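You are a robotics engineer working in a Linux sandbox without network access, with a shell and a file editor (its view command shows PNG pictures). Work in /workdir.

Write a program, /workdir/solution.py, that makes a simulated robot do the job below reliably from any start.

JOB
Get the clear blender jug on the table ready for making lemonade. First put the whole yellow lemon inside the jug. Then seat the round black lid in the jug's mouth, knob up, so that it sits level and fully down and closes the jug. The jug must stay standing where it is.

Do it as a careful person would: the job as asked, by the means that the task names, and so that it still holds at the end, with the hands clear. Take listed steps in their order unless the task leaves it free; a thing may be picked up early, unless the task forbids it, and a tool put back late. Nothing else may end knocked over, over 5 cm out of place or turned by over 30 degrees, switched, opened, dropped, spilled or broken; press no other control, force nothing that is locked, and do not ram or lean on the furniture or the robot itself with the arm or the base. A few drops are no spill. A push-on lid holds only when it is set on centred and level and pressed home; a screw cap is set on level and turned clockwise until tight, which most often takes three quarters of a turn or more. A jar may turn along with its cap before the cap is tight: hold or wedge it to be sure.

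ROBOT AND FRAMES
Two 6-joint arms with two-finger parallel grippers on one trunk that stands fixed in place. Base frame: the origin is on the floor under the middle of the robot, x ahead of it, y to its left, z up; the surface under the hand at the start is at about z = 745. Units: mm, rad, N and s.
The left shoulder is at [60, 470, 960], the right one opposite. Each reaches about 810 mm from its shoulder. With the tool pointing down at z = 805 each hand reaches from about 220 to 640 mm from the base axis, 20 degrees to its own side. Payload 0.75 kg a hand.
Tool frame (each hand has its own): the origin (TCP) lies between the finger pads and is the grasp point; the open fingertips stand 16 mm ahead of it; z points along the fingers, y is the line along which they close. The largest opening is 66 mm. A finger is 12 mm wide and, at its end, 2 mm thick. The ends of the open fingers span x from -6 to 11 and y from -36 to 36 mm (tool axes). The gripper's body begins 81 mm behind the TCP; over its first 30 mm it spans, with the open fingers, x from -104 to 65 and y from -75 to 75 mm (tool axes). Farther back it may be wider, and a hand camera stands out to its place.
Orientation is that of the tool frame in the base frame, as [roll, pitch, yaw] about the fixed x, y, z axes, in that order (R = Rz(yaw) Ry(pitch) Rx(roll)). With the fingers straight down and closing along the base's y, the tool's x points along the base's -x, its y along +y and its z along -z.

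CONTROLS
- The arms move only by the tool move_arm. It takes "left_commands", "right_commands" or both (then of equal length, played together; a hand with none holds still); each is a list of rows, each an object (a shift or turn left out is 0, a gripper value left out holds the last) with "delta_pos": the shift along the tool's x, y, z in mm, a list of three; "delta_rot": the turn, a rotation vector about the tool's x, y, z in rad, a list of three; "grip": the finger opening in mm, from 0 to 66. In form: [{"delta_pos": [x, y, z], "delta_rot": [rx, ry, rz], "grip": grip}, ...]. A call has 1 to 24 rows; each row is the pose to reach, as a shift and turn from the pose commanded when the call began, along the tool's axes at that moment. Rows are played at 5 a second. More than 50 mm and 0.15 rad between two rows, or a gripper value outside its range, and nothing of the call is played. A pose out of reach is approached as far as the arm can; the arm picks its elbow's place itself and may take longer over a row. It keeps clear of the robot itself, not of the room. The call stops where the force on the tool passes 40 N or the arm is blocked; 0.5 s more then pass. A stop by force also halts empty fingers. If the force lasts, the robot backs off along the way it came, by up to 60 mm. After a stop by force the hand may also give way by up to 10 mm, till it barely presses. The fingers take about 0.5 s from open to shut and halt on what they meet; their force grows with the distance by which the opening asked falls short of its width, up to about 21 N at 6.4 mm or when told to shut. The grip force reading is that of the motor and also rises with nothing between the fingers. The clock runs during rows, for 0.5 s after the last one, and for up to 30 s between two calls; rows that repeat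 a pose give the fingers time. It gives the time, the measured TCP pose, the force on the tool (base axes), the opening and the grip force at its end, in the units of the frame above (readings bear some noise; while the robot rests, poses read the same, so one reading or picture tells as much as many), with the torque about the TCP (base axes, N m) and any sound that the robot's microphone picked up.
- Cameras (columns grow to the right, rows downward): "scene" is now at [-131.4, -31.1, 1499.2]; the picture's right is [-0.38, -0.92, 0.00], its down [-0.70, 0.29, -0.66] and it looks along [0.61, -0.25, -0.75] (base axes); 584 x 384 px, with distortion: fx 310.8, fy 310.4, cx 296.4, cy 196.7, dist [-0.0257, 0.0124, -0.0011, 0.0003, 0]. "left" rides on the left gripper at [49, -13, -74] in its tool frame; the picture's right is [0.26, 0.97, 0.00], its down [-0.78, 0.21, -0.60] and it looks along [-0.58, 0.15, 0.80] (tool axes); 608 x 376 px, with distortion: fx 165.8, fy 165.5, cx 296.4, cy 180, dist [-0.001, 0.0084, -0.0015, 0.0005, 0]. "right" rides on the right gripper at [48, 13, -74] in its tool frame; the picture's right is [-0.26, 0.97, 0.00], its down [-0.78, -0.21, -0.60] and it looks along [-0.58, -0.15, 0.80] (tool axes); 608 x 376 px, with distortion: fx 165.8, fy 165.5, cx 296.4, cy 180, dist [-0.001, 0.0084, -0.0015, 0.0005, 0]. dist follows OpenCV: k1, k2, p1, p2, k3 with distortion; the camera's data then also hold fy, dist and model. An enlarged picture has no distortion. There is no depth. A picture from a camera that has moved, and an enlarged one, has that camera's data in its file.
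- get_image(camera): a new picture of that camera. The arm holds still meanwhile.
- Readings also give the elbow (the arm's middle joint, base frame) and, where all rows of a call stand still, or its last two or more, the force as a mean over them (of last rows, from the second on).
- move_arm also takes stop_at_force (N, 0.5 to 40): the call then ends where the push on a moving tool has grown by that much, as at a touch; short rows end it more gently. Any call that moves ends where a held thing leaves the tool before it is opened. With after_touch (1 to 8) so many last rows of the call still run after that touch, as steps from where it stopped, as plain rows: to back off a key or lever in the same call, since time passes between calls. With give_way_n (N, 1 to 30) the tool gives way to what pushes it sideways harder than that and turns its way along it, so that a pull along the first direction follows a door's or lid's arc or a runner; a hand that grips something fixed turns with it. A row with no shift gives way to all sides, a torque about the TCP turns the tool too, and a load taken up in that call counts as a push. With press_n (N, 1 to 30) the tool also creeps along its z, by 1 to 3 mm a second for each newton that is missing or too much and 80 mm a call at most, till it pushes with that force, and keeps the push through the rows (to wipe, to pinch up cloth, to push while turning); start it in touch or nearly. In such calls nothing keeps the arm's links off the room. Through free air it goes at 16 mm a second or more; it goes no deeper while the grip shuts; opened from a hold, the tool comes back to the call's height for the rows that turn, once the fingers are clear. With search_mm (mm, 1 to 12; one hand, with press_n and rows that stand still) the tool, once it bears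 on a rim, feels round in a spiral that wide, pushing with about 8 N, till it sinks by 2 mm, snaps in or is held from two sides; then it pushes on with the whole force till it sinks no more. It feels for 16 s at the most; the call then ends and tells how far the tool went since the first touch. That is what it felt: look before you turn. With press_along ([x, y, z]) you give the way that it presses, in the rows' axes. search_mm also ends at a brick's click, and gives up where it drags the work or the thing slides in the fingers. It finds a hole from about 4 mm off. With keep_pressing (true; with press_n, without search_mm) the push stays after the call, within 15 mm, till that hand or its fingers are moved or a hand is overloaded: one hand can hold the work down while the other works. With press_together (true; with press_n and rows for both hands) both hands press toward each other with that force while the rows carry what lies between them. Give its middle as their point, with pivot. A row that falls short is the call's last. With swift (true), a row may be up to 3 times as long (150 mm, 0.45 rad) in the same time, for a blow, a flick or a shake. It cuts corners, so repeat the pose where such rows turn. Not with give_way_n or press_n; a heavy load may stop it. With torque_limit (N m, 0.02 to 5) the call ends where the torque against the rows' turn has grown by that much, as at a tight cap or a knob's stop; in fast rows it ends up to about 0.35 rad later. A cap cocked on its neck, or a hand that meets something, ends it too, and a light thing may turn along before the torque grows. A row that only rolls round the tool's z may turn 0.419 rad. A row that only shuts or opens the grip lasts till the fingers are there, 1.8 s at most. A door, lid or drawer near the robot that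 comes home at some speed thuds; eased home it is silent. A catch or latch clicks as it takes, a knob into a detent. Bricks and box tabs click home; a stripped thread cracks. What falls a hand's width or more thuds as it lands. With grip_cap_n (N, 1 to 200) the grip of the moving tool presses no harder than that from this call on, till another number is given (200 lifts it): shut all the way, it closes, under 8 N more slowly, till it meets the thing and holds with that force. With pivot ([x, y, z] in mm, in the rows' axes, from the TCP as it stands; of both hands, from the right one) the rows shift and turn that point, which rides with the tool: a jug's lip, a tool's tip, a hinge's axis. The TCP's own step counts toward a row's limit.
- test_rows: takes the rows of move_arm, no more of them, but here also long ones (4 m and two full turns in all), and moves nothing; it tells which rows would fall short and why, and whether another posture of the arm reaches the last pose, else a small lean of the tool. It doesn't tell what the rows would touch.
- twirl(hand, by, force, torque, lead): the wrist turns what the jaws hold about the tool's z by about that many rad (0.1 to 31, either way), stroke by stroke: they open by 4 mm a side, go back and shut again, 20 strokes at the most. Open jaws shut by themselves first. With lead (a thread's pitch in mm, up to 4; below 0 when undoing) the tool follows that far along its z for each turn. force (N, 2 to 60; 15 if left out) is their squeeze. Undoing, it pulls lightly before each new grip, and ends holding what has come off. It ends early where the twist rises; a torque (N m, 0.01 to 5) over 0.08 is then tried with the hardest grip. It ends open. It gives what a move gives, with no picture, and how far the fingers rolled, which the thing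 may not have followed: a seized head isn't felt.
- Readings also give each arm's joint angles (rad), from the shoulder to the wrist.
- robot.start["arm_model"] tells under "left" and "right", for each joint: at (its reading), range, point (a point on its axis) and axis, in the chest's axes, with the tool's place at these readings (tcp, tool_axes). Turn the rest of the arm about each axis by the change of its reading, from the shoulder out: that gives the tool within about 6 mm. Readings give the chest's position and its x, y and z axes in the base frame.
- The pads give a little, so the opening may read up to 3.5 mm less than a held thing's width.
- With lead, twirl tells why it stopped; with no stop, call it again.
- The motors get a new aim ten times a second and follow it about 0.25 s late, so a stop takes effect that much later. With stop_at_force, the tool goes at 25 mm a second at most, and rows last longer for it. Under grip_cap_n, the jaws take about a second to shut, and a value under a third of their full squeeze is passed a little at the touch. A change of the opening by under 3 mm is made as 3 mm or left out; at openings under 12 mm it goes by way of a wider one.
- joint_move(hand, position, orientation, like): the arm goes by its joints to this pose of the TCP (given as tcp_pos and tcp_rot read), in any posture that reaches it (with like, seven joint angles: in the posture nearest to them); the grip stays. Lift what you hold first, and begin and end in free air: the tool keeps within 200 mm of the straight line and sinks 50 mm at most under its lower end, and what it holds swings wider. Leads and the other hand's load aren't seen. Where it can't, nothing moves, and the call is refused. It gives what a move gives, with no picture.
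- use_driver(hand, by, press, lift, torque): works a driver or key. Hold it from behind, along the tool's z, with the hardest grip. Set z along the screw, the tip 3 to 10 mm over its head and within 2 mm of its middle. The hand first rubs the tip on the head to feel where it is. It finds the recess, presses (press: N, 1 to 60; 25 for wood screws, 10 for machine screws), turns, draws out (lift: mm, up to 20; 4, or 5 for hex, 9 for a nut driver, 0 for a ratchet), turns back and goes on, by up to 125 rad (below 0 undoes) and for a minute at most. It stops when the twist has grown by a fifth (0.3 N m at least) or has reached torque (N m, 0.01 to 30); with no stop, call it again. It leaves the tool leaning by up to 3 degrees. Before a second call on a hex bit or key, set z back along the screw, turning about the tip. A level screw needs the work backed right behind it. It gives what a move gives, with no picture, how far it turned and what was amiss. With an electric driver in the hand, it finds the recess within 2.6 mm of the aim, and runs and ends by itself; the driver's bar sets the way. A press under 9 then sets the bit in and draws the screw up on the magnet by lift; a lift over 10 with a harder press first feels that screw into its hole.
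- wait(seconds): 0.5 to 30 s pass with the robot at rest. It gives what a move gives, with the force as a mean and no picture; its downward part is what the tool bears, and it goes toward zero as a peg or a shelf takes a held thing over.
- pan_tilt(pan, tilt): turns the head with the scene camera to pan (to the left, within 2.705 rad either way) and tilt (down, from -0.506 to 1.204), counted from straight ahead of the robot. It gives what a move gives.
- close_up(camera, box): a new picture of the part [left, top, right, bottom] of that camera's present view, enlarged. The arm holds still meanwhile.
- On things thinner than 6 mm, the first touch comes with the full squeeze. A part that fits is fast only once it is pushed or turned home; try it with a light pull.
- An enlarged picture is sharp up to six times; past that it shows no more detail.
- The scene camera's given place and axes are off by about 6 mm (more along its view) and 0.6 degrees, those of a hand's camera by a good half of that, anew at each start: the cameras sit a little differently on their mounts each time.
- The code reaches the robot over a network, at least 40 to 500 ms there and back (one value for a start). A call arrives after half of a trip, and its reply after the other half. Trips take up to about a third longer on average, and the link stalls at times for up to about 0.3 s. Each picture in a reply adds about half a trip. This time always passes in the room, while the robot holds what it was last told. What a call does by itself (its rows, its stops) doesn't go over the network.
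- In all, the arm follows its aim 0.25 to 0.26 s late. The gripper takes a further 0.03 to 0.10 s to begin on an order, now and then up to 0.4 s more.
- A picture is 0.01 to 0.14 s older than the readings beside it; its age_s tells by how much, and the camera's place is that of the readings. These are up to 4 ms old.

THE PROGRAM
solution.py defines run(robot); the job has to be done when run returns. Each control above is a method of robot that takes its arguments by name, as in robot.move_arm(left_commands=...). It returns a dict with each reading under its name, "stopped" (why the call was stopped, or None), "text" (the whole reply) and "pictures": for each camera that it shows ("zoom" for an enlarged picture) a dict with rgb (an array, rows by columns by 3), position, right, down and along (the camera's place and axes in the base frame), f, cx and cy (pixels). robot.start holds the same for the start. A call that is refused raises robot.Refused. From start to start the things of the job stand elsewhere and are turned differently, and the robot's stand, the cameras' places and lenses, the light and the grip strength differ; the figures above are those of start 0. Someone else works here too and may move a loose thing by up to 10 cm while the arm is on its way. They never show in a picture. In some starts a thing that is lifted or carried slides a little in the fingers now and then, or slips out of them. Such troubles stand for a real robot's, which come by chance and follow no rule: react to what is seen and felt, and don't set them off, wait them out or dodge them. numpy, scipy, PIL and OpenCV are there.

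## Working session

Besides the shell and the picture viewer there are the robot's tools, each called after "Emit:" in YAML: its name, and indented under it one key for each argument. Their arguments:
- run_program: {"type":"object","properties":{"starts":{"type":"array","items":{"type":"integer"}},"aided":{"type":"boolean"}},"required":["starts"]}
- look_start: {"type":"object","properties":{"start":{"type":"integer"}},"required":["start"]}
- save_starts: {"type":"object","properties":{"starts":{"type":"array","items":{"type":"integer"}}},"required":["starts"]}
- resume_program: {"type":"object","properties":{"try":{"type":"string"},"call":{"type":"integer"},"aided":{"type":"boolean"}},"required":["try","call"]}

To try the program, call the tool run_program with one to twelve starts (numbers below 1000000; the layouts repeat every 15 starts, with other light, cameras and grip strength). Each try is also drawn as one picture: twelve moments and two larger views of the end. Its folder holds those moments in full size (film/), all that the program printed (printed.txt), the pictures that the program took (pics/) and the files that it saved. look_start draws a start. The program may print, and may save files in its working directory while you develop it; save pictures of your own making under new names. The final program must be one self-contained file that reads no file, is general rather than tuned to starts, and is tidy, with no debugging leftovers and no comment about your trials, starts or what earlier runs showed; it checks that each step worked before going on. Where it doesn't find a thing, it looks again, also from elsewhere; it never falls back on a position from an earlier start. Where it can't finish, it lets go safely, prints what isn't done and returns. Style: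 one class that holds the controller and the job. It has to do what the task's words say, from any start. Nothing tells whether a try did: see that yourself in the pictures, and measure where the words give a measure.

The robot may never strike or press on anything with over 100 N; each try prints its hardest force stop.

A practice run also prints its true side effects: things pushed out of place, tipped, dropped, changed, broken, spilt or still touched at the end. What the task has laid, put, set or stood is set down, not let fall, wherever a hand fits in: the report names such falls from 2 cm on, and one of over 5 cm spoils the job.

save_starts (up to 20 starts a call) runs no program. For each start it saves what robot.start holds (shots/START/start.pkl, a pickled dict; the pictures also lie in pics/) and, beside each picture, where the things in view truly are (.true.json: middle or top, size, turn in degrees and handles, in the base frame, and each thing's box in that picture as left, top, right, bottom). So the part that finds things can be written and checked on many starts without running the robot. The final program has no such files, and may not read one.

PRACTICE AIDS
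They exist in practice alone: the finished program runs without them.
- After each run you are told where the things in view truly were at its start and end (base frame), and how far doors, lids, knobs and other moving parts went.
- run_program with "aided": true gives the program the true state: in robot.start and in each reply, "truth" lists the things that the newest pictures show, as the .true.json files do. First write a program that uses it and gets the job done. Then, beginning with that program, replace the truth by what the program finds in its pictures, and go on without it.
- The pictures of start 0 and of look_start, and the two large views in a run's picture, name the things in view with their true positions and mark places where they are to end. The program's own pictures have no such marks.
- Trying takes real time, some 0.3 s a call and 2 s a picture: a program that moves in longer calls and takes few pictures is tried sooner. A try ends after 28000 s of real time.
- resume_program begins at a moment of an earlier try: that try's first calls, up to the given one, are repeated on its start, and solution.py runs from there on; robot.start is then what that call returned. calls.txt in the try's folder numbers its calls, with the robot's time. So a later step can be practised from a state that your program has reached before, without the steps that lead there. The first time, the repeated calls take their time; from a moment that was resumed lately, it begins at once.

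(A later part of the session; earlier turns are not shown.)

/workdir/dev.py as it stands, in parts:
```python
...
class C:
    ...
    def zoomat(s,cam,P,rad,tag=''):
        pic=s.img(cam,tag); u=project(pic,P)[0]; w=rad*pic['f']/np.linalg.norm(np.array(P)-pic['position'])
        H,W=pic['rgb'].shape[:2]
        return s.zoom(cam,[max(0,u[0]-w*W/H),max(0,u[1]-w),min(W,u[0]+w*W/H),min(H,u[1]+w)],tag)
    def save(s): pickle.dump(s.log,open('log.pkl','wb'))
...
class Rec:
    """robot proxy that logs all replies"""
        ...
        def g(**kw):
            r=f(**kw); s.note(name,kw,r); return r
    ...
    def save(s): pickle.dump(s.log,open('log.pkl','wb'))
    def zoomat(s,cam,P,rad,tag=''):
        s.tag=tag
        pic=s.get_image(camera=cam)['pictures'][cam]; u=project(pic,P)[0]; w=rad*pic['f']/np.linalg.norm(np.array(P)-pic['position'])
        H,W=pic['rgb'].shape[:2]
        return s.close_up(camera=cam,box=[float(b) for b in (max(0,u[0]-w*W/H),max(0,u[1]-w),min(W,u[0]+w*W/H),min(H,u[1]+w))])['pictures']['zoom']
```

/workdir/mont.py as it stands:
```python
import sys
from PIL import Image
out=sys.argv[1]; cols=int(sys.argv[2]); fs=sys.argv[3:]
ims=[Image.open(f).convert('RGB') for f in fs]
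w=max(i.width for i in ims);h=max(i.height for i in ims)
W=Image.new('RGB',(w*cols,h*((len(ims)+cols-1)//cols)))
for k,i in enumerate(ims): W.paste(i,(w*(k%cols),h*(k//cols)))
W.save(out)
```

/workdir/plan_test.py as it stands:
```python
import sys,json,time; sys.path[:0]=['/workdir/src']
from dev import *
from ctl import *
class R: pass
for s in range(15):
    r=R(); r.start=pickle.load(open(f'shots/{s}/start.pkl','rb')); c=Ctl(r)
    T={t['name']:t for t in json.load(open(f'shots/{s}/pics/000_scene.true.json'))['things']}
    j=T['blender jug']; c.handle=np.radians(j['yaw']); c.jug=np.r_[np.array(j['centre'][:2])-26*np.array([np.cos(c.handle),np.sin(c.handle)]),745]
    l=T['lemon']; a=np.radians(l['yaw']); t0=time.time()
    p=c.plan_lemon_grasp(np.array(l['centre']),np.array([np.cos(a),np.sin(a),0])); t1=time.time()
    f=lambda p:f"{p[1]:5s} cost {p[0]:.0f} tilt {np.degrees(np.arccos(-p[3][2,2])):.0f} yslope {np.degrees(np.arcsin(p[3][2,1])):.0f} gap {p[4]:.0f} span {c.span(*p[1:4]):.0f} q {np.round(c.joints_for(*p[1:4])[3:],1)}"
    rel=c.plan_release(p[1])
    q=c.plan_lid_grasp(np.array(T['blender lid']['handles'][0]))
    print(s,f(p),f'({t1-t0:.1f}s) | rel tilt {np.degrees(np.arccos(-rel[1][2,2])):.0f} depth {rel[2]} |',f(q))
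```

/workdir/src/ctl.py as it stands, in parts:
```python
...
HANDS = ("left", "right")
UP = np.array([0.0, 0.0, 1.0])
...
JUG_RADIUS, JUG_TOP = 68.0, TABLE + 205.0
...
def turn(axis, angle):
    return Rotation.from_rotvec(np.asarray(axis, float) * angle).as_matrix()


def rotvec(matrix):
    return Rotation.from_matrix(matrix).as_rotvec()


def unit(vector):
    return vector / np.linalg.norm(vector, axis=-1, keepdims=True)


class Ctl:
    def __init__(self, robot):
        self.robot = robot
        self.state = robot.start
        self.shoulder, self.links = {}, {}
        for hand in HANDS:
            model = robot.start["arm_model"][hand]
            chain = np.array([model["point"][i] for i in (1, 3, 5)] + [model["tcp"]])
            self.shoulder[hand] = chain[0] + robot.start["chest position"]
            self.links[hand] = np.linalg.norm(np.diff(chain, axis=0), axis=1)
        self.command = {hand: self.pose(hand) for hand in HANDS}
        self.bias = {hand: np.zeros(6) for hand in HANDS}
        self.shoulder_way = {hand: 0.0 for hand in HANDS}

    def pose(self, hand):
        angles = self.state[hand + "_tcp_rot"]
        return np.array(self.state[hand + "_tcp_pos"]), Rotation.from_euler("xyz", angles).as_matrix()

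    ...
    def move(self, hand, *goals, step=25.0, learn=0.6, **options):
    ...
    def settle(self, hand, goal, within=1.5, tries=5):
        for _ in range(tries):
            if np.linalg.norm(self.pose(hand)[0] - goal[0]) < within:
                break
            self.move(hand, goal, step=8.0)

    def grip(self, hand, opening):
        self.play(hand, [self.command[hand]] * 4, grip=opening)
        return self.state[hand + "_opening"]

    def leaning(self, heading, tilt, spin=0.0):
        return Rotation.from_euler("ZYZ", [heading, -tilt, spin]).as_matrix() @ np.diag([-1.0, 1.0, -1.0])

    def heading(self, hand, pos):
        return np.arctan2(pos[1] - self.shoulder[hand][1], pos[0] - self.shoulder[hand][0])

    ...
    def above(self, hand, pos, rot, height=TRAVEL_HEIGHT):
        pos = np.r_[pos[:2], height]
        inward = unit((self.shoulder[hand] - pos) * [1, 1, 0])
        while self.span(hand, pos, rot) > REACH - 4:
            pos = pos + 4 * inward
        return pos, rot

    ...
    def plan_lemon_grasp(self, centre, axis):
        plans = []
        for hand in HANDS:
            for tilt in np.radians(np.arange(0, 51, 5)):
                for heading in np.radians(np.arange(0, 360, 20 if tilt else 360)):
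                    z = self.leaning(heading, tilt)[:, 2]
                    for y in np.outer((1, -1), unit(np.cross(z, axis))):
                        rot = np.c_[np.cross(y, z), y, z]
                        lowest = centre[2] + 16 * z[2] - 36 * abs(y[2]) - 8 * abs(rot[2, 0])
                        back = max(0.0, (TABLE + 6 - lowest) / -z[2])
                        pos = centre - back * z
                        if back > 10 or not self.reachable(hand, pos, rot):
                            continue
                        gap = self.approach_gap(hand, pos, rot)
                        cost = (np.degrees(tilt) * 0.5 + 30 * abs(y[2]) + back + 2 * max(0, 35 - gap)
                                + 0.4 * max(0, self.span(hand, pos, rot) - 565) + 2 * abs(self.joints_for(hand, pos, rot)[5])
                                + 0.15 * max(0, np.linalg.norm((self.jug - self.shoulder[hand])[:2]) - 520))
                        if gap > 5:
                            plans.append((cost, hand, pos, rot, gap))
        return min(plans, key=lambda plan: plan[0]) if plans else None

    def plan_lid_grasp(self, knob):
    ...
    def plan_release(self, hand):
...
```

```bash
cd /workdir; python3 - <<'E'
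s=open('src/ctl.py').read()
s=s.replace("""        for hand in HANDS:
            for tilt in np.radians(np.arange(0, 51, 5)):""","""        for hand in HANDS:
            release = self.plan_release(hand)
            for tilt in np.radians(np.arange(0, 51, 5) if release else []):""")
s=s.replace("+ 0.15 * max(0, np.linalg.norm((self.jug - self.shoulder[hand])[:2]) - 520))","+ 1.5 * release[0])")
open('src/ctl.py','w').write(s)
E
python3 plan_test.py
cat > solution.py <<'E'
import sys,os; sys.path[:0]=['/workdir','/workdir/src']
from dev import *
from ctl import *
np.set_printoptions(suppress=True,linewidth=200,precision=1)
def run(robot):
    r=Rec(robot)
    try: job(Ctl(r),r)
    finally: r.save()
def job(c,r):
    def go(h,*g,fine=False,**k):
        c.move(h,*g,**k)
        if fine: c.settle(h,g[-1])
        q,Q=c.pose(h);p,R=g[-1]
        print(h,p,'err',q-p,np.degrees(rotvec(Q@R.T)),r.state['stopped'],r.state[h+'_opening'])
    def park(h):
        s=1 if h=='left' else -1
        p=np.array([330,s*450,1150.]); go(h,(p,c.leaning(0,0)))
    def truth(n):
        r.get_image(camera='scene'); t=r.T[n]; print(n,t['centre'],t['tilt'],t['foot_top_z'],t.get('handles')); return t
    for h in HANDS: park(h)
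    r.pan_tilt(pan=-0.1,tilt=0.95)
    j=r.T['blender jug']; c.handle=np.radians(j['yaw']); c.jug=np.r_[np.array(j['centre'][:2])-26*np.array([np.cos(c.handle),np.sin(c.handle)]),745]
    r.zoomat('scene',c.jug+[0,0,110],130,'jug'); r.zoomat('scene',r.T['lemon']['centre'],70,'lemon'); r.zoomat('scene',r.T['blender lid']['centre'],90,'lid')
    for i in range(2):
        l=truth('lemon'); a=np.radians(l['yaw'])
        _,h,p,R,_=c.plan_lemon_grasp(np.array(l['centre']),np.array([np.cos(a),np.sin(a),0]))
        near=(p-70*R[:,2],R); go(h,c.above(h,*near),near)
        if truth('lemon')['centre']==l['centre']: break
        go(h,c.above(h,*near))
    r.zoomat(h,l['centre'],70,'lemon70')
    go(h,(p-45*R[:,2],R),fine=True); r.zoomat(h,l['centre'],70,'lemon45')
    go(h,(p,R),step=8); r.zoomat(h,l['centre'],70,'lemon0')
    print(c.grip(h,0),r.state[h+'_finger_force']); truth('lemon')
    go(h,near,c.above(h,*near)); truth('lemon')
    _,R,depth=c.plan_release(h)
    over=(np.r_[c.jug[:2],JUG_TOP+55],R); go(h,over,fine=True); truth('lemon'); r.zoomat(h,c.jug+[0,0,200],110,'over'); r.zoomat('scene',c.jug+[0,0,200],130,'over')
    go(h,(np.r_[c.jug[:2],JUG_TOP-depth],R),step=10); truth('lemon'); r.zoomat('scene',c.jug+[0,0,200],130,'in')
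    print(c.grip(h,66),r.state['text'][-200:]); truth('lemon')
    go(h,over);  r.zoomat(h,c.jug+[0,0,200],110,'after')
    if h=='left': park(h)
    for i in range(2):
        l=truth('blender lid'); knob=np.array(l['handles'][0])
        _,h,p,R,_=c.plan_lid_grasp(knob)
        near=(p-70*R[:,2],R); go(h,c.above(h,*near),near)
        if truth('blender lid')['centre']==l['centre']: break
        go(h,c.above(h,*near))
    r.zoomat(h,knob,90,'lid70')
    go(h,(p+25*UP,R),fine=True); r.zoomat(h,knob,90,'lid25')
    go(h,(p,R),step=8); r.zoomat(h,knob,90,'lid0')
    print(c.grip(h,0),r.state[h+'_finger_force']); truth('blender lid')
    go(h,near,c.above(h,*near)); truth('blender lid'); r.zoomat(h,c.pose(h)[0],90,'held')
    R=c.leaning(c.heading(h,c.jug),np.arccos(-R[2,2]))
    over=(np.r_[c.jug[:2],JUG_TOP+60]-R@[3,0,11],R); go(h,over,fine=True); truth('blender lid'); print(c.jug)
    r.zoomat('scene',c.jug+[0,0,220],110,'lidover'); r.zoomat(h,c.pose(h)[0],90,'held')
    o='left'; d=unit((c.jug-c.shoulder[o])*[1,1,0])
    for dz,tilt in ((60,40),(-30,50)):
        go(o,(np.r_[c.jug[:2],JUG_TOP+dz]-d*150,c.leaning(c.heading(o,c.jug),np.radians(tilt))))
        r.zoomat(o,c.jug+[0,0,220],100,'obs')
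E
```

```text
0 right cost 22 tilt 20 yslope 0 gap 16 span 554 q [ 0.2  1.4 -2.5] (0.4s) | rel tilt 0 depth 20 | right cost 18 tilt 18 yslope 0 gap 49 span 572 q [0. 1. 0.]
1 right cost -25 tilt 5 yslope 0 gap 36 span 492 q [ 0.1  0.9 -1.4] (0.5s) | rel tilt 0 depth 20 | right cost 26 tilt 20 yslope 0 gap 33 span 570 q [ 0.2  0.9 -0.5]
2 left  cost -10 tilt 0 yslope 0 gap 80 span 532 q [0.  1.1 0.9] (0.4s) | rel tilt 20 depth 12 | right cost 12 tilt 13 yslope 0 gap 88 span 568 q [ 0.  1. -0.]
3 right cost -7 tilt 10 yslope 6 gap 28 span 566 q [-0.1  1.1  0.9] (0.3s) | rel tilt 0 depth 20 | right cost 10 tilt 10 yslope 0 gap 79 span 564 q [ 0.   1.1 -0. ]
4 right cost -17 tilt 5 yslope -5 gap 37 span 577 q [-0.   1.2 -1.3] (0.5s) | rel tilt 0 depth 20 | right cost 10 tilt 10 yslope 0 gap 59 span 551 q [ 0.  1. -0.]
5 left  cost 1 tilt 0 yslope 0 gap 72 span 475 q [ 0.   0.9 -2.2] (0.5s) | rel tilt 30 depth 8 | right cost 37 tilt 35 yslope 0 gap 45 span 576 q [-0.   0.6  0. ]
6 right cost -15 tilt 15 yslope -8 gap 34 span 543 q [-0.3  1.1  1.1] (0.8s) | rel tilt 0 depth 20 | right cost 37 tilt 35 yslope -0 gap 75 span 576 q [-0.   0.6  0. ]
7 right cost 6 tilt 10 yslope 5 gap 22 span 563 q [-0.1  1.1  1.2] (0.3s) | rel tilt 0 depth 20 | right cost 30 tilt 30 yslope 0 gap 93 span 570 q [ 0.   0.7 -0. ]
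8 right cost -28 tilt 0 yslope 0 gap 39 span 557 q [0.  1.2 1. ] (0.4s) | rel tilt 0 depth 20 | right cost 25 tilt 25 yslope 0 gap 58 span 569 q [ 0.   0.8 -0. ]
9 left  cost -18 tilt 0 yslope 0 gap 74 span 556 q [0.  1.2 1. ] (0.4s) | rel tilt 15 depth 16 | right cost 10 tilt 10 yslope 0 gap 84 span 530 q [-0.   0.9  0. ]
10 left  cost 2 tilt 25 yslope -0 gap 45 span 569 q [-0.   0.8  0. ] (0.1s) | rel tilt 20 depth 12 | right cost 22 tilt 22 yslope 0 gap 74 span 569 q [-0.   0.8  0. ]
11 right cost 4 tilt 20 yslope -13 gap 34 span 588 q [-0.4  1.3 -0.8] (0.5s) | rel tilt 0 depth 20 | right cost 36 tilt 23 yslope 0 gap 34 span 591 q [ 0.2  1.1 -0.7]
12 left  cost -10 tilt 5 yslope 5 gap 40 span 572 q [-0.   1.2  1.4] (0.3s) | rel tilt 10 depth 16 | right cost 25 tilt 25 yslope 0 gap 167 span 568 q [-0.   0.8  0. ]
13 right cost -11 tilt 15 yslope -15 gap 35 span 560 q [-0.3  1.3  0.4] (0.2s) | rel tilt 0 depth 20 | right cost 31 tilt 30 yslope 0 gap 46 span 571 q [-0.   0.7 -0. ]
14 left  cost 37 tilt 20 yslope 19 gap 49 span 593 q [-0.   1.   1.3] (0.1s) | rel tilt 30 depth 8 | right cost 10 tilt 10 yslope 0 gap 121 span 568 q [-0.   1.1 -0. ]
```

Emit:
run_program:
  starts: [3]
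  aided: true

```text
start 3: the program ran to its end; ended at 65 s after 73 calls; force stops 0; side effects: none; picture: runs/006_start3/film.png
truly, at the start (base frame, mm): lemon middle [410.0, 17.0, 773.0], turned -175.0 degrees; blender jug middle [293.0, -174.0, 848.0], turned 70.0 degrees; blender lid middle [582.0, -181.0, 764.0], turned 141.0 degrees; empty cherry can middle [380.0, 400.0, 806.0], turned -40.0 degrees; label maker q key middle [352.0, 325.0, 774.0], slid to -0.0 (shut 0.0, open 2.0); label maker a key middle [332.0, 315.0, 774.0], slid to -0.0 (shut 0.0, open 2.0); label maker w key middle [352.0, 305.0, 774.0], slid to -0.0 (shut 0.0, open 2.0); label maker s key middle [332.0, 295.0, 774.0], slid to -0.0 (shut 0.0, open 2.0); label maker e key middle [352.0, 285.0, 774.0], slid to -0.0 (shut 0.0, open 2.0); label maker z key middle [312.0, 295.0, 774.0], slid to -0.0 (shut 0.0, open 2.0); label maker clear key middle [288.0, 305.0, 774.0], slid to -0.0 (shut 0.0, open 2.0); label maker d key middle [332.0, 275.0, 774.0], slid to -0.0 (shut 0.0, open 2.0); label maker r key middle [352.0, 265.0, 774.0], slid to -0.0 (shut 0.0, open 2.0); label maker x key middle [312.0, 275.0, 774.0], slid to -0.0 (shut 0.0, open 2.0); label maker f key middle [332.0, 255.0, 774.0], slid to -0.0 (shut 0.0, open 2.0); label maker t key middle [352.0, 245.0, 774.0], slid to -0.0 (shut 0.0, open 2.0)
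truly, at the end (base frame, mm): lemon middle [263.0, -181.0, 802.0], turned -115.0 degrees; blender jug middle [293.0, -174.0, 848.0], turned 70.0 degrees; blender lid middle [571.0, -183.0, 764.0], turned 143.0 degrees; label maker print key middle [288.0, 165.0, 774.0], slid to -0.0 (shut 0.0, open 2.0); label maker l key middle [332.0, 155.0, 774.0], slid to -0.0 (shut 0.0, open 2.0); label maker m key middle [312.0, 175.0, 774.0], slid to -0.0 (shut 0.0, open 2.0); label maker n key middle [312.0, 195.0, 774.0], slid to -0.0 (shut 0.0, open 2.0); label maker j key middle [332.0, 195.0, 774.0], slid to -0.0 (shut 0.0, open 2.0); label maker b key middle [312.0, 215.0, 774.0], slid to -0.0 (shut 0.0, open 2.0); label maker space key middle [288.0, 235.0, 774.0], slid to -0.0 (shut 0.0, open 2.0); label maker v key middle [312.0, 235.0, 774.0], slid to -0.0 (shut 0.0, open 2.0); label maker middle [338.0, 235.0, 776.0], turned -90.0 degrees; label maker c key middle [312.0, 255.0, 774.0], slid to -0.0 (shut 0.0, open 2.0); label maker x key middle [312.0, 275.0, 774.0], slid to -0.0 (shut 0.0, open 2.0); label maker z key middle [312.0, 295.0, 774.0], slid to -0.0 (shut 0.0, open 2.0); label maker s key middle [332.0, 295.0, 774.0], slid to -0.0 (shut 0.0, open 2.0)
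truly, parts that move: label maker q key slides from 0 (shut) to 2 (open) mm: -0 at the start, -0 to -0 on the way, -0 at the end; label maker a key slides from 0 (shut) to 2 (open) mm: -0 at the start, -0 to -0 on the way, -0 at the end; label maker w key slides from 0 (shut) to 2 (open) mm: -0 at the start, -0 to -0 on the way, -0 at the end; label maker s key slides from 0 (shut) to 2 (open) mm: -0 at the start, -0 to -0 on the way, -0 at the end; label maker e key slides from 0 (shut) to 2 (open) mm: -0 at the start, -0 to -0 on the way, -0 at the end; label maker z key slides from 0 (shut) to 2 (open) mm: -0 at the start, -0 to -0 on the way, -0 at the end; label maker clear key slides from 0 (shut) to 2 (open) mm: -0 at the start, -0 to -0 on the way, -0 at the end; label maker d key slides from 0 (shut) to 2 (open) mm: -0 at the start, -0 to -0 on the way, -0 at the end
left [ 330.  450. 1150.] err [ 2.3  0.4 -1.1] [0.  0.1 0.1] None 66.0
right [ 330. -450. 1150.] err [ 0.  -1.3 -3.1] [ 0.6  0.2 -0.1] None 66.0
lemon [410.0, 17.0, 773.0] 0 [745.0, 802.0] None
right [400.7   9.2 841.9] err [-1.5  3.7  5.4] [-0.  -0.5  0.3] None 66.0
lemon [410.0, 17.0, 773.0] 0 [745.0, 802.0] None
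right [404.   12.  817.3] err [-1.1 -0.1 -0.7] [-0.5 -0.1 -0.1] None 66.0
right [410.  17. 773.] err [-1.  -0.9 -0.5] [-0.1  0.2  0. ] None 66.0
49.7 27.7
lemon [410.0, 20.0, 774.0] 1 [745.0, 803.0] None
right [ 386.8  -10.4 1020. ] err [  3.    1.1 -10.3] [-0.4  0.6  0.1] None 49.7
lemon [388.0, -5.0, 1010.0] 1 [982.0, 1039.0] None
right [ 284.1 -198.4 1005. ] err [-0.5  0.   0.7] [ 0.4 -0.2  0. ] None 49.7
lemon [280.0, -190.0, 1006.0] 8 [971.0, 1040.0] None
right [ 284.1 -198.4  930. ] err [0.2 0.3 3. ] [ 0.3 -0.3  0. ] None 49.7
lemon [281.0, -190.0, 933.0] 8 [898.0, 967.0] None
65.8 ints allow a turn about the tool's z of: [2.967, -2.967]
chest position: [-0.0, -0.0, 960.1]
chest axes: [[1.0, 0.0, 0.0], [0.0, 1.0, 0.0], [0.0, 0.0, 1.0]]
head pan, tilt: [-0.098, 0.951]
heard: thud
lemon [263.0, -181.0, 802.0] 48 [760.0, 844.0] None
right [ 284.1 -198.4 1005. ] err [-1.  -1.5 -4.1] [-0.5  0.5  0. ] None 65.8
blender lid [582.0, -181.0, 764.0] 0 [745.0, 784.0] [[582.0, -181.0, 778.0]]
right [ 572.3 -186.4  858.3] err [1.5 1.7 5.5] [ 0.5 -0.3 -0. ] None 65.8
blender lid [582.0, -181.0, 764.0] 0 [745.0, 784.0] [[582.0, -181.0, 778.0]]
right [ 582.9 -180.5  814.4] err [ 0.2 -0.  -1. ] [0.1 0.2 0. ] None 65.8
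right [ 582.9 -180.5  789.4] err [2.  0.6 1.4] [ 0.1 -0.2  0. ] None 65.8
50.9 32.9
blender lid [582.0, -180.0, 764.0] 0 [745.0, 784.0] [[582.0, -180.0, 778.0]]
right [ 554.8 -196.1 1020. ] err [  12.4    6.1 -131.5] [-0.4  0.2  0. ] stopped in row 6 (right hand): the held thing left the tool; the commanded pose is now the measured one 0.0
blender lid [571.0, -183.0, 764.0] 0 [745.0, 784.0] [[571.0, -183.0, 778.0]]
right [ 284.8 -197.6 1021.4] err [-1.2 -0.2  0.8] [-0.1 -0.5  0.3] None 0.0
blender lid [571.0, -183.0, 764.0] 0 [745.0, 784.0] [[571.0, -183.0, 778.0]]
[ 284.1 -198.4  745. ]
left [ 236.4  -56.2 1010. ] err [ 0.5  4.3 -8.1] [ 1.4 -0.1  0.1] None 66.0
left [236.4 -56.2 920. ] err [ 3.2 -1.9  1.7] [-0.1 -0.4  0.4] None 66.0
```

```bash
cd /workdir; python3 mont.py v/a.png 3 $(ls runs/006_start3/pics/*zoom.png | sed -n '4,12p;15,18p'); head -c 600 runs/006_start3/printed.txt
```

```text
left [ 330.  450. 1150.] err [ 2.3  0.4 -1.1] [0.  0.1 0.1] None 66.0
right [ 330. -450. 1150.] err [ 0.  -1.3 -3.1] [ 0.6  0.2 -0.1] None 66.0
lemon [410.0, 17.0, 773.0] 0 [745.0, 802.0] None
right [400.7   9.2 841.9] err [-1.5  3.7  5.4] [-0.  -0.5  0.3] None 66.0
lemon [410.0, 17.0, 773.0] 0 [745.0, 802.0] None
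right [404.   12.  817.3] err [-1.1 -0.1 -0.7] [-0.5 -0.1 -0.1] None 66.0
right [410.  17. 773.] err [-1.  -0.9 -0.5] [-0.1  0.2  0. ] None 66.0
49.7 27.7
lemon [410.0, 20.0, 774.0] 1 [745.0, 803.0] None
right [ 386.8  -10.4 1020. ] err [  3.    1.1 -10.3] [-0.4  0.6  0.1] None 49.7
```

View /workdir/v/a.png

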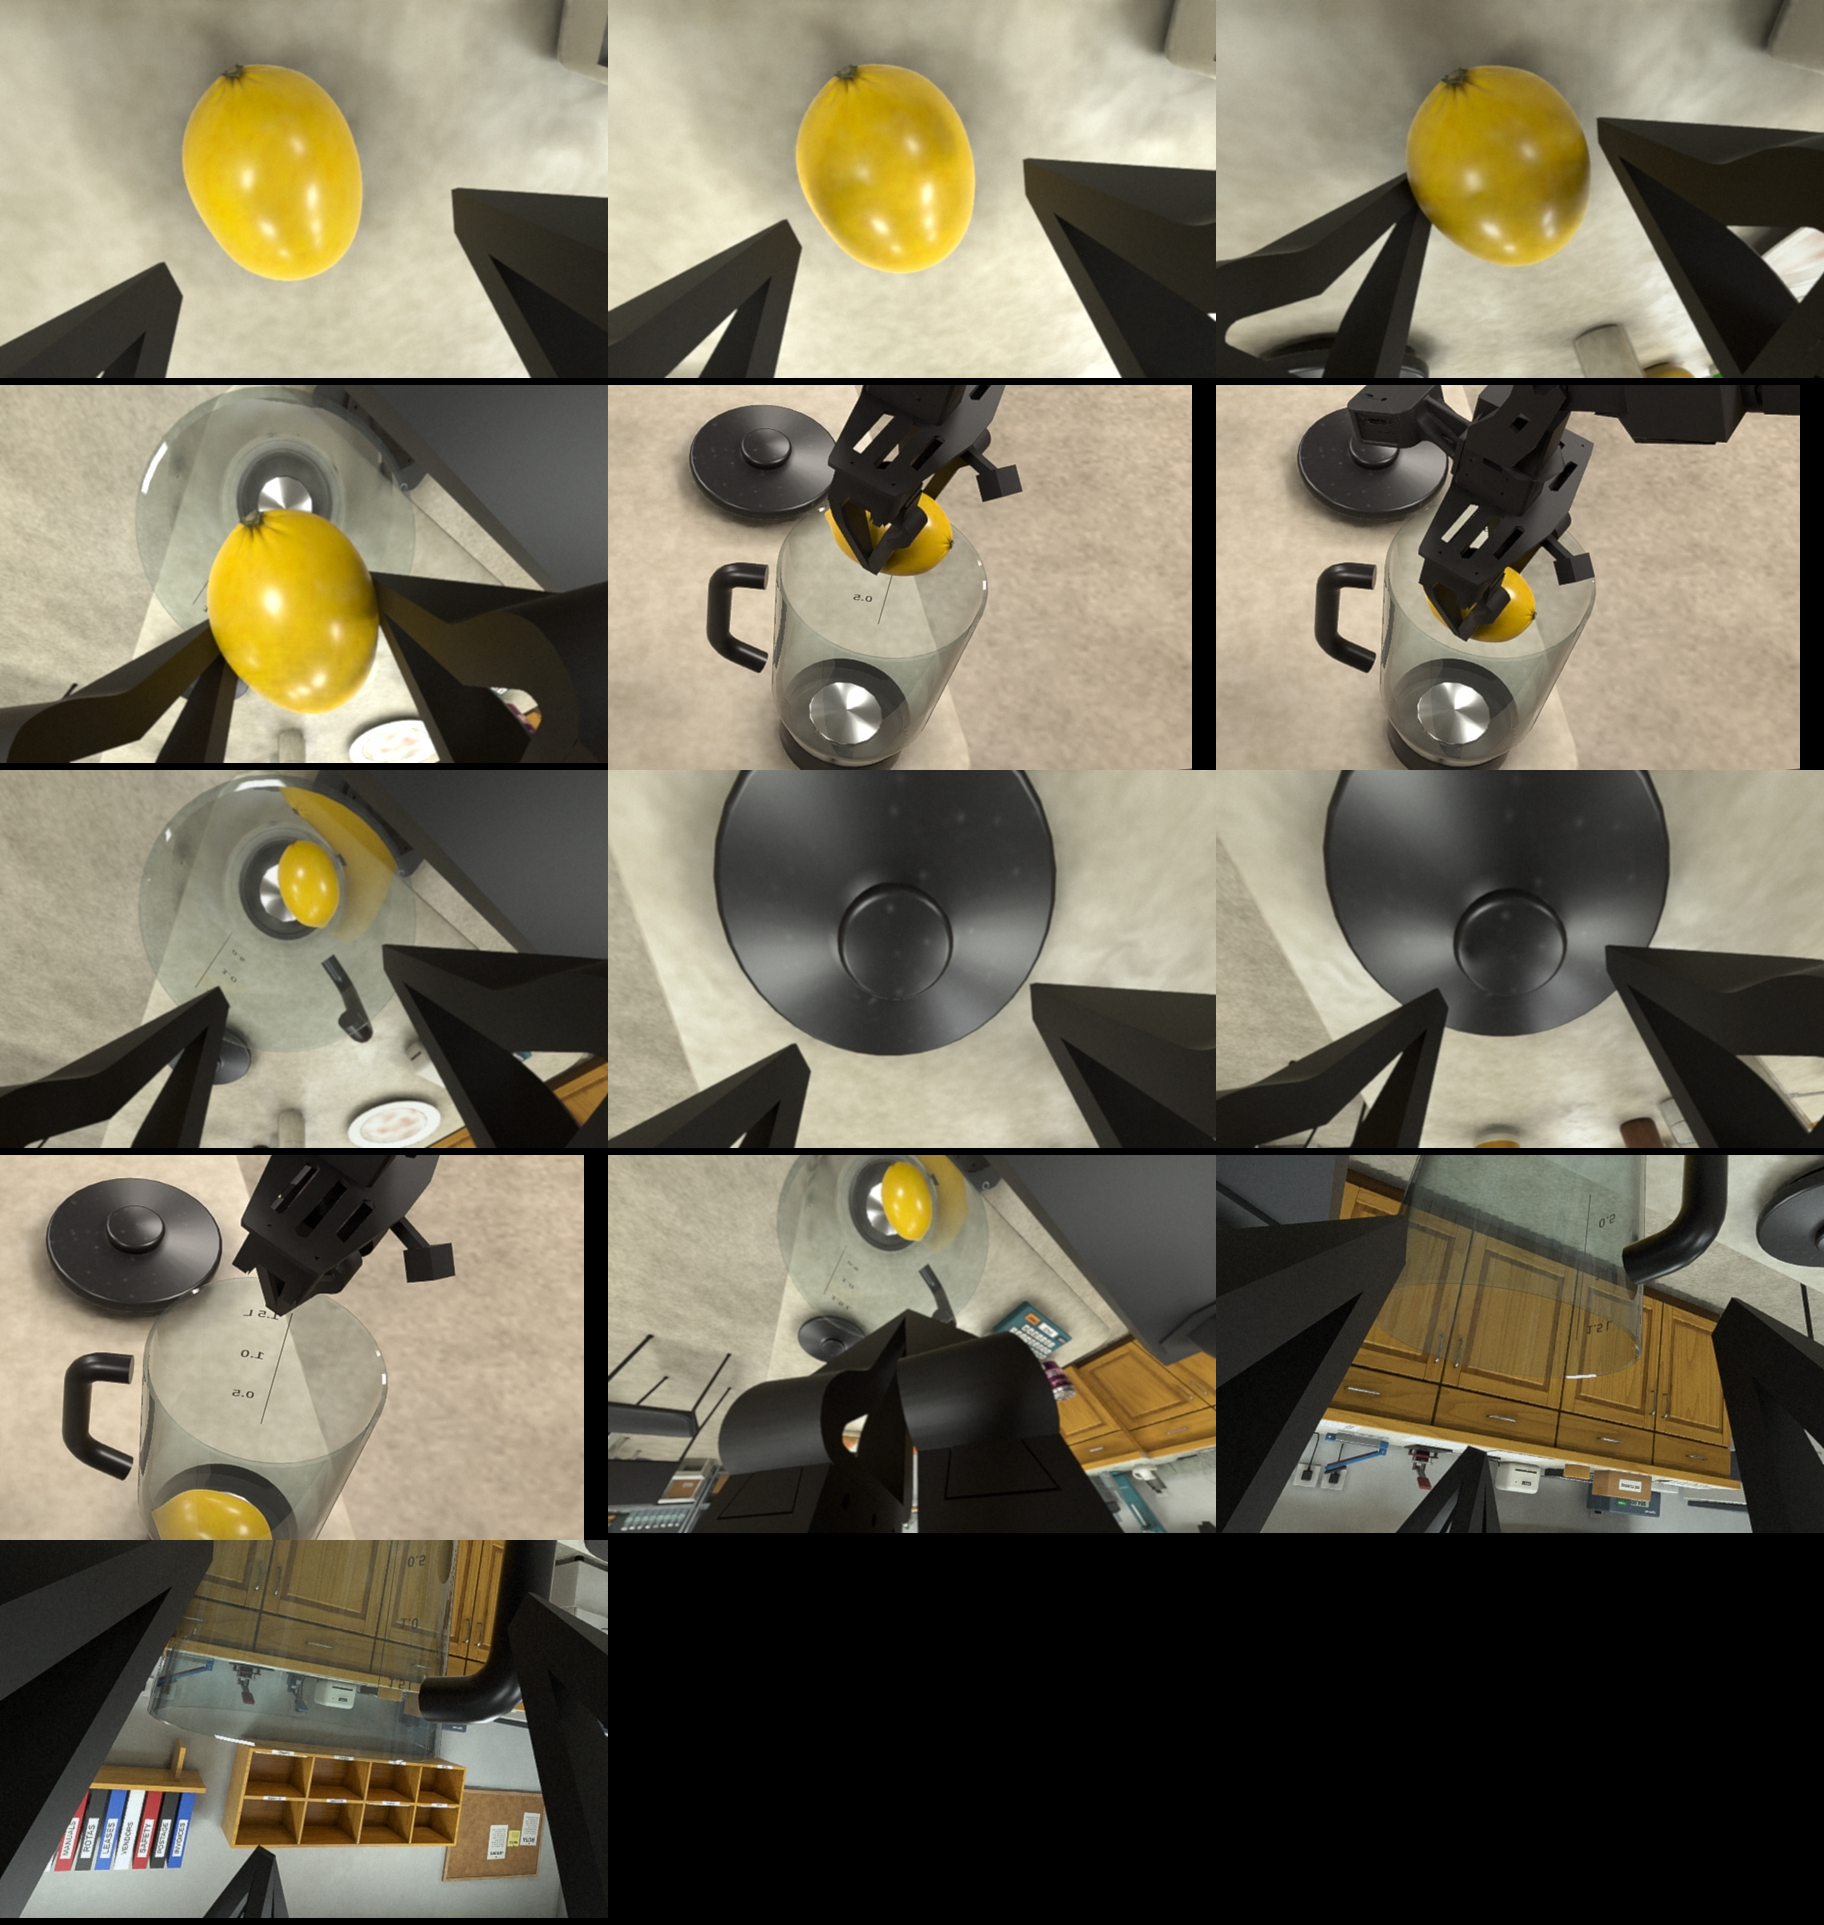

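```bash
cd /workdir; ls runs/006_start3/film | tr '\n' ' '; python3 - <<'E'
from dev import *
L=pickle.load(open('runs/006_start3/log.pkl','rb'))
for e in L:
    if e['call']=='close_up': print(e['n'],e['tag'],end='; ')
e=[e for e in L if e['call']=='close_up' and e['tag']=='lid0'][0]
im=e['pictures']['zoom']['rgb']
im=(255*(im/255.)**0.55).astype(np.uint8)
cv2.imwrite('v/b.png',cv2.resize(im[:,:,::-1],None,fx=1.5,fy=1.5))
for e in L[50:62]:
    if e['call']=='move_arm': print(e['n'],e['right_tcp_pos'],e['right_opening'],e['right_finger_force'],e['right_contact_force'],e['stopped'],e['text'].split('\n')[-1])
E
```

```text
00_0s.png 01_6s.png 02_7s.png 03_14s.png 04_21s.png 05_30s.png 06_33s.png 07_42s.png 08_47s.png 09_51s.png 10_57s.png 11_65s.png 5 jug; 7 lemon; 9 lid; 15 lemon70; 19 lemon45; 22 lemon0; 31 over; 33 over; 37 in; 42 after; 47 lid70; 51 lid25; 54 lid0; 60 held; 65 lidover; 67 held; 70 obs; 73 obs; 52 [584.9, -179.9, 790.8] 65.8 0.0 [6.1, 4.2, 4.6] None head pan, tilt: [-0.098, 0.951]
55 [585.2, -179.7, 790.3] 50.9 32.9 [-14.7, -8.2, 2.2] None head pan, tilt: [-0.098, 0.951]
57 [567.2, -190.0, 888.5] 0.0 16.9 [7.1, 4.2, 2.6] stopped in row 6 (right hand): the held thing left the tool; the commanded pose is now the measured one stopped in row 6 (right hand): the held thing left the tool; the commanded pose is now the measured one
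61 [285.7, -197.4, 1022.8] 0.0 17.0 [10.6, 9.9, 0.9] None head pan, tilt: [-0.098, 0.951]
```

View /workdir/v/b.png

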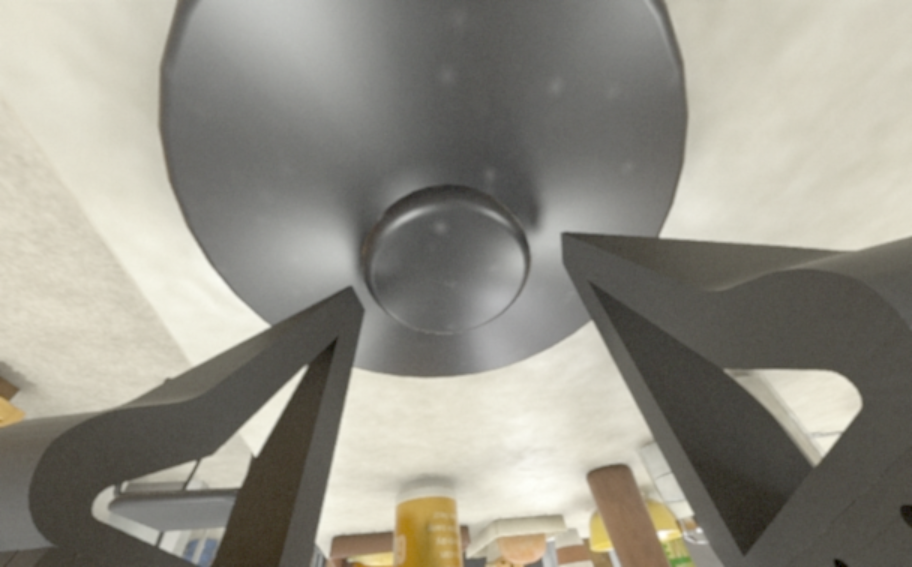

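```bash
cd /workdir; python3 - <<'E'
from dev import *
L=pickle.load(open('runs/002_start0/log.pkl','rb'))
im=L[1]['pictures']['zoom']['rgb'][15:320,150:450]
L=pickle.load(open('runs/006_start3/log.pkl','rb'))
im2=L[5]['pictures']['zoom']['rgb'][50:355,120:420]
im=np.hstack([im,im2])
cv2.imwrite('v/b.png',cv2.resize(im[:,:,::-1],None,fx=2.8,fy=2.8,interpolation=cv2.INTER_CUBIC))
E
```

```text
(no output)
```

View /workdir/v/b.png

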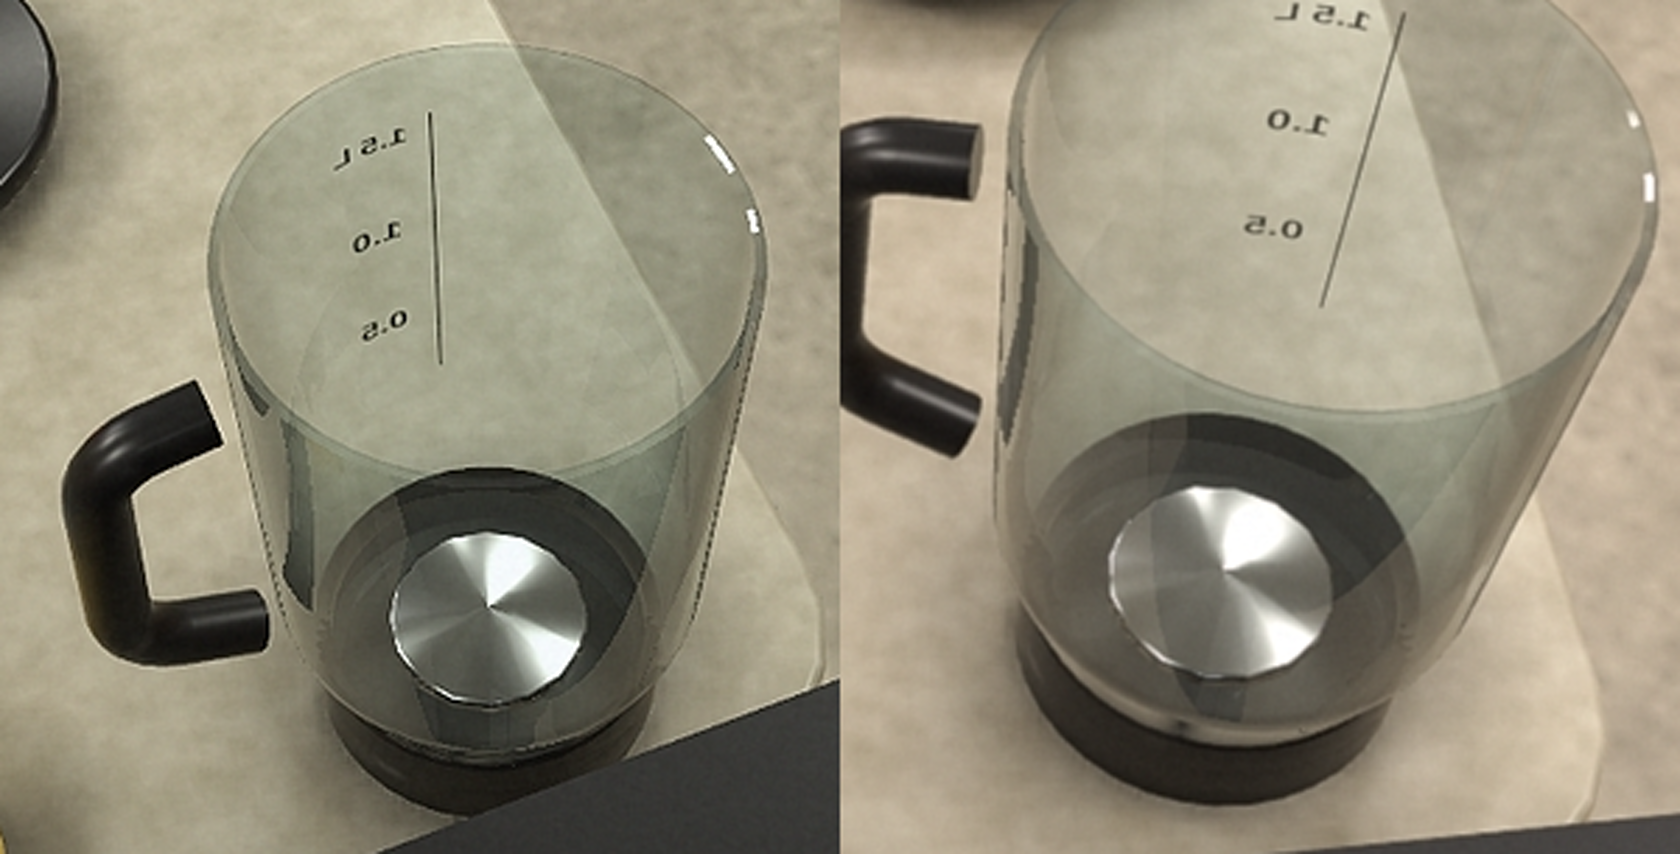

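```bash
cd /workdir; cat > src/vis.py <<'E'
from ctl import *

# Shapes as profiles of revolution: (radius, height along the axis from the thing's origin).
LEMON_RADIUS = 28.6
_arc = np.linspace(-np.pi / 2, np.pi / 2, 41)
def lemon_shape(half=39.0, power=2.2):
    return np.c_[LEMON_RADIUS * np.abs(np.cos(_arc)) ** (2 / power), half * np.sign(_arc) * np.abs(np.sin(_arc)) ** (2 / power)]
LEMON_SHAPE = lemon_shape()
LID_DISC = np.array([(73.0, -4.0), (73.0, 2.0), (72.4, 3.4), (71.0, 4.0)])
LID_PLUG = np.array([(62.0, -22.0), (63.0, -4.0)])
LID_LEVEL = 22.0
COLLAR = np.array([(50.0, 0.0), (50.0, 22.0)])


def project(pic, points):
    local = (np.asarray(points) - pic["position"]) @ np.array([pic["right"], pic["down"], pic["along"]]).T
    depth = np.maximum(local[..., 2], 1.0)
    x, y = local[..., 0] / depth, local[..., 1] / depth
    if "dist" in pic:
        k1, k2, p1, p2, k3 = pic["dist"]
        r2 = np.minimum(x * x + y * y, 5.0)
        gain = 1 + r2 * (k1 + r2 * (k2 + r2 * k3))
        x, y = x * gain + 2 * p1 * x * y + p2 * (r2 + 2 * x * x), y * gain + p1 * (r2 + 2 * y * y) + 2 * p2 * x * y
    return np.stack([pic["cx"] + pic["f"] * x, pic["cy"] + pic.get("fy", pic["f"]) * y], axis=-1)


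def sample(image, pixels):
    return cv2.remap(image, pixels.astype(np.float32), None, cv2.INTER_LINEAR, borderValue=(np.nan,) * 4)


def revolve(shape, centre, axis, count=120):
    first = unit(np.cross(axis, np.eye(3)[np.argmin(np.abs(axis))]))
    angles = np.linspace(0, 2 * np.pi, count, endpoint=False)
    spokes = np.outer(np.cos(angles), first) + np.outer(np.sin(angles), np.cross(axis, first))
    return np.concatenate([centre + height * axis + radius * spokes for radius, height in shape])


def outline(pic, shape, centre, axis, count=120):
    """Points on the silhouette of a convex body of revolution, and their outward normals in the picture."""
    points = revolve(shape, centre, axis)
    pixels = project(pic, points)
    hull = cv2.convexHull(pixels.astype(np.float32), returnPoints=False)[:, 0]
    hull = np.r_[hull, hull[0]]
    steps = np.diff(pixels[hull], axis=0)
    run = np.r_[0, np.cumsum(np.linalg.norm(steps, axis=1))]
    at = (np.arange(count) + 0.5) * run[-1] / count
    points = np.stack([np.interp(at, run, points[hull, i]) for i in range(3)], axis=1)
    pixels = project(pic, points)
    tangents = unit(np.roll(pixels, -1, axis=0) - np.roll(pixels, 1, axis=0))
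    return points, np.c_[tangents[:, 1], -tangents[:, 0]]


def inside(pic, border, points, margin=0.0):
    polygon = project(pic, border).astype(np.float32)
    return np.array([cv2.pointPolygonTest(polygon, (float(u), float(v)), True) > margin for u, v in project(pic, points)])


def brightness(pic):
    return np.log(pic["rgb"].astype(np.float32).mean(axis=2) + 25)


def yellowness(pic):
    red, green, blue = pic["rgb"].astype(np.float32).transpose(2, 0, 1)
    return (np.minimum(red, 1.25 * green) - blue) / (red + 40)


def find_edges(image, pixels, normals, signs, span, floor):
    offsets = np.arange(-span - 1.5, span + 1.6, 0.5)
    tangents = normals[:, ::-1] * [1, -1]
    line = pixels[:, None] + offsets[:, None] * normals[:, None]
    profile = np.mean([sample(image, line + aside * tangents[:, None]) for aside in (-2, -1, 0, 1, 2)], axis=0)
    slope = np.nan_to_num(profile[:, 4:] - profile[:, :-4])
    slope = np.where(signs[:, None] == 0, np.abs(slope), slope * signs[:, None])
    offsets = offsets[2:-2]
    best = 1 + np.argmax((slope * (1 - 0.5 * (offsets / (span + 1)) ** 2))[:, 1:-1], axis=1)
    before, peak, after = (slope[np.arange(len(best)), best + i] for i in (-1, 0, 1))
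    bend = np.maximum(2 * peak - before - after, 1e-6)
    found = (peak > floor) & (peak >= before) & (peak >= after)
    return offsets[best] + np.clip(0.25 * (after - before) / bend, -0.25, 0.25), found


def fit(pic, image, model, centre, axis, spread, spans, dbg=None):
    """Shift and turn a model until its edges lie on the picture's. spread: how far it may (3 in mm, 3 in rad)."""
    total, stiffness = np.zeros(6), np.diag(np.asarray(spread, float) ** -2)
    scale = pic["f"] / ((centre - pic["position"]) @ pic["along"])
    for span in spans:
        span = max(2.0, round(span * scale))
        points, normals, signs, floor = model(pic, centre, axis)
        pixels = project(pic, points)
        offsets, found = find_edges(image, pixels, normals, signs, span, floor)
        shifts = np.stack([((project(pic, points + 0.1 * way) - pixels) * normals).sum(axis=1) * 10 for way in np.eye(3)], axis=1)
        jacobian = np.c_[shifts, np.cross(points - centre, shifts)]
        step = np.zeros(6)
        for width in np.geomspace(span, max(0.7, span / 5), 6):
            weight = found / (1 + ((offsets - jacobian @ step) / width) ** 2) ** 2 / (4 * width**2)
            step = np.linalg.solve(jacobian.T * weight @ jacobian + stiffness, jacobian.T * weight @ offsets - stiffness @ total)
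        total += step
        centre, axis = centre + step[:3], turn(step[3:], 1.0) @ axis
    rest = offsets - jacobian @ step
    good = found & (np.abs(rest) < max(1.2, 0.6 * scale))
    if dbg is not None:
        dbg.update(pixels=pixels, normals=normals, offsets=offsets, found=found, good=good, rest=rest, scale=scale, points=points,
                   cov=np.linalg.inv(jacobian.T * weight @ jacobian + stiffness))
    return centre, axis, good.mean()


def lemon_model(pic, centre, axis):
    points, normals = outline(pic, LEMON_SHAPE, centre, axis, 90)
    return points, normals, np.full(90, -1), 0.06


def lid_model(pic, centre, axis):
    disc, normals = outline(pic, LID_DISC, centre, axis, 160)
    plug, _ = outline(pic, LID_PLUG, centre, axis, 60)
    keep = ~inside(pic, plug, disc, -2.0)
    return disc[keep], normals[keep], np.ones(keep.sum()), 0.08
E
cat >> dev.py <<'E'
def draw(pic,d,k=1.5,gam=.8):
    im=cv2.resize((255*(pic['rgb'][:,:,::-1]/255.)**gam).astype(np.uint8),None,fx=k,fy=k,interpolation=cv2.INTER_CUBIC)
    for dd in (d if isinstance(d,list) else [d]):
        for p,n,o,f,g,r in zip(dd['pixels'],dd['normals'],dd['offsets'],dd['found'],dd['good'],dd['rest']):
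            q=(p+n*(o-r)+.5)*k-.5
            cv2.circle(im,(int(q[0]*16),int(q[1]*16)),20,(0,255,0) if g else (0,0,255) if f else (255,0,0),-1,cv2.LINE_AA,4)
    return im
def sheet(ims,cols,name='v/a.png'):
    h=max(i.shape[0] for i in ims);w=max(i.shape[1] for i in ims)
    W=np.zeros((h*((len(ims)+cols-1)//cols),w*cols,3),np.uint8)
    for k,i in enumerate(ims): W[h*(k//cols):h*(k//cols)+i.shape[0],w*(k%cols):w*(k%cols)+i.shape[1]]=i
    cv2.imwrite(name,W)
def load(n):
    import glob
    return pickle.load(open(glob.glob(f'/workdir/runs/{n:03d}_*/log.pkl')[0],'rb'))
def tcp(e,h): return np.array(e['state'][h+'_tcp_pos']),Rot.from_euler('xyz',e['state'][h+'_tcp_rot']).as_matrix()
np.set_printoptions(suppress=True,linewidth=200,precision=2)
E
cat > t1.py <<'E'
import sys; sys.path[:0]=['/workdir/src']
from dev import *
import vis
from vis import *
L=load(6)
lem=[e for e in L if e['call']=='close_up' and e['tag'] in('lemon','lemon70','lemon45','lemon0')]
for half in (36,37,38,39):
  for power in (2,2.1,2.2,2.4):
    vis.LEMON_SHAPE=lemon_shape(half,power); s=[]
    for e in lem:
        pic=e['pictures']['zoom'];d={}
        a=np.radians(-175)
        c,ax,q=fit(pic,yellowness(pic),lemon_model,np.array([410,17,773.6]),np.array([np.cos(a),np.sin(a),0]),[20,20,10,.07,.07,.5],(25,15,8,4,2,2),d)
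        s.append(np.sqrt(np.mean(np.minimum(np.abs(d['rest'])/d['scale'],2)**2)))
    print(half,power,np.array(s),c)
vis.LEMON_SHAPE=lemon_shape(38,2.1)
ims=[]
for e in lem[:3]:
    pic=e['pictures']['zoom'];d={}
    c,ax,q=fit(pic,yellowness(pic),lemon_model,np.array([410,17,773.6]),np.array([np.cos(a),np.sin(a),0]),[20,20,10,.07,.07,.5],(25,15,8,4,2,2),d)
    print(e['tag'],c,ax,q); ims.append(draw(pic,d,1))
for e in [e for e in L if e['call']=='close_up' and e['tag'] in('lid','lid70','lid25','lid0')]:
    pic=e['pictures']['zoom'];d={}
    c,ax,q=fit(pic,brightness(pic),lid_model,np.array([582,-181,767.]),UP,[20,20,10,.07,.07,.5],(20,12,6,3,1.5,1),d)
    print(e['tag'],c,np.degrees(ax[:2]),q,np.sqrt(np.diag(d['cov']))*[1,1,1,57,57,0]); ims.append(draw(pic,d,1))
sheet(ims[:1]+ims[2:],3)
E
python3 t1.py
```

```text
36 2 [0.34 0.58 0.67 0.83] [403.52  12.9  772.45]
36 2.1 [0.31 0.51 0.56 0.7 ] [403.76  12.89 772.08]
36 2.2 [0.36 0.43 0.51 0.72] [404.41  12.65 771.49]
36 2.4 [1.11 0.52 0.62 0.7 ] [404.85  12.9  770.65]
37 2 [0.37 0.67 0.68 0.98] [404.6   12.84 771.75]
37 2.1 [0.38 0.64 0.73 0.75] [404.14  12.79 771.72]
37 2.2 [0.46 0.65 0.75 0.76] [404.82  13.2  771.09]
37 2.4 [1.08 0.85 0.9  0.82] [405.9   13.06 769.74]
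38 2 [0.47 0.84 0.88 1.01] [402.75  12.89 772.39]
38 2.1 [0.56 0.88 0.94 0.86] [404.87  13.24 771.16]
38 2.2 [1.14 0.89 0.95 0.87] [405.7   13.33 770.59]
38 2.4 [0.97 1.05 1.17 0.89] [406.82  13.14 769.24]
39 2 [0.7  1.01 1.04 0.89] [403.22  12.9  772.05]
39 2.1 [1.01 1.08 1.14 1.1 ] [405.22  13.36 770.73]
39 2.2 [0.99 1.15 1.09 0.9 ] [406.65  13.52 769.74]
39 2.4 [0.93 1.08 1.21 1.17] [407.66  13.09 770.07]
lemon [404.1   28.57 770.26] [-0.99 -0.09  0.07] 0.6333333333333333
lemon70 [407.49   8.66 771.69] [-1.   -0.06  0.04] 0.5111111111111111
lemon45 [405.25  10.34 772.42] [-1.   -0.08  0.04] 0.4666666666666667
lid [ 579.17 -165.4   762.24] [-0.46  0.01] 0.864406779661017 [1.18 0.3  1.25 0.24 0.27 0.  ]
lid70 [ 578.41 -190.14  764.33] [0.31 3.53] 0.65625 [0.25 0.17 0.24 0.38 1.18 0.  ]
lid25 [ 578.61 -186.88  764.58] [0.06 3.47] 0.525 [0.35 0.22 0.21 0.38 1.29 0.  ]
lid0 [ 578.16 -185.31  764.17] [-0.15  3.49] 0.48125 [0.39 0.25 0.19 0.37 1.24 0.  ]
```

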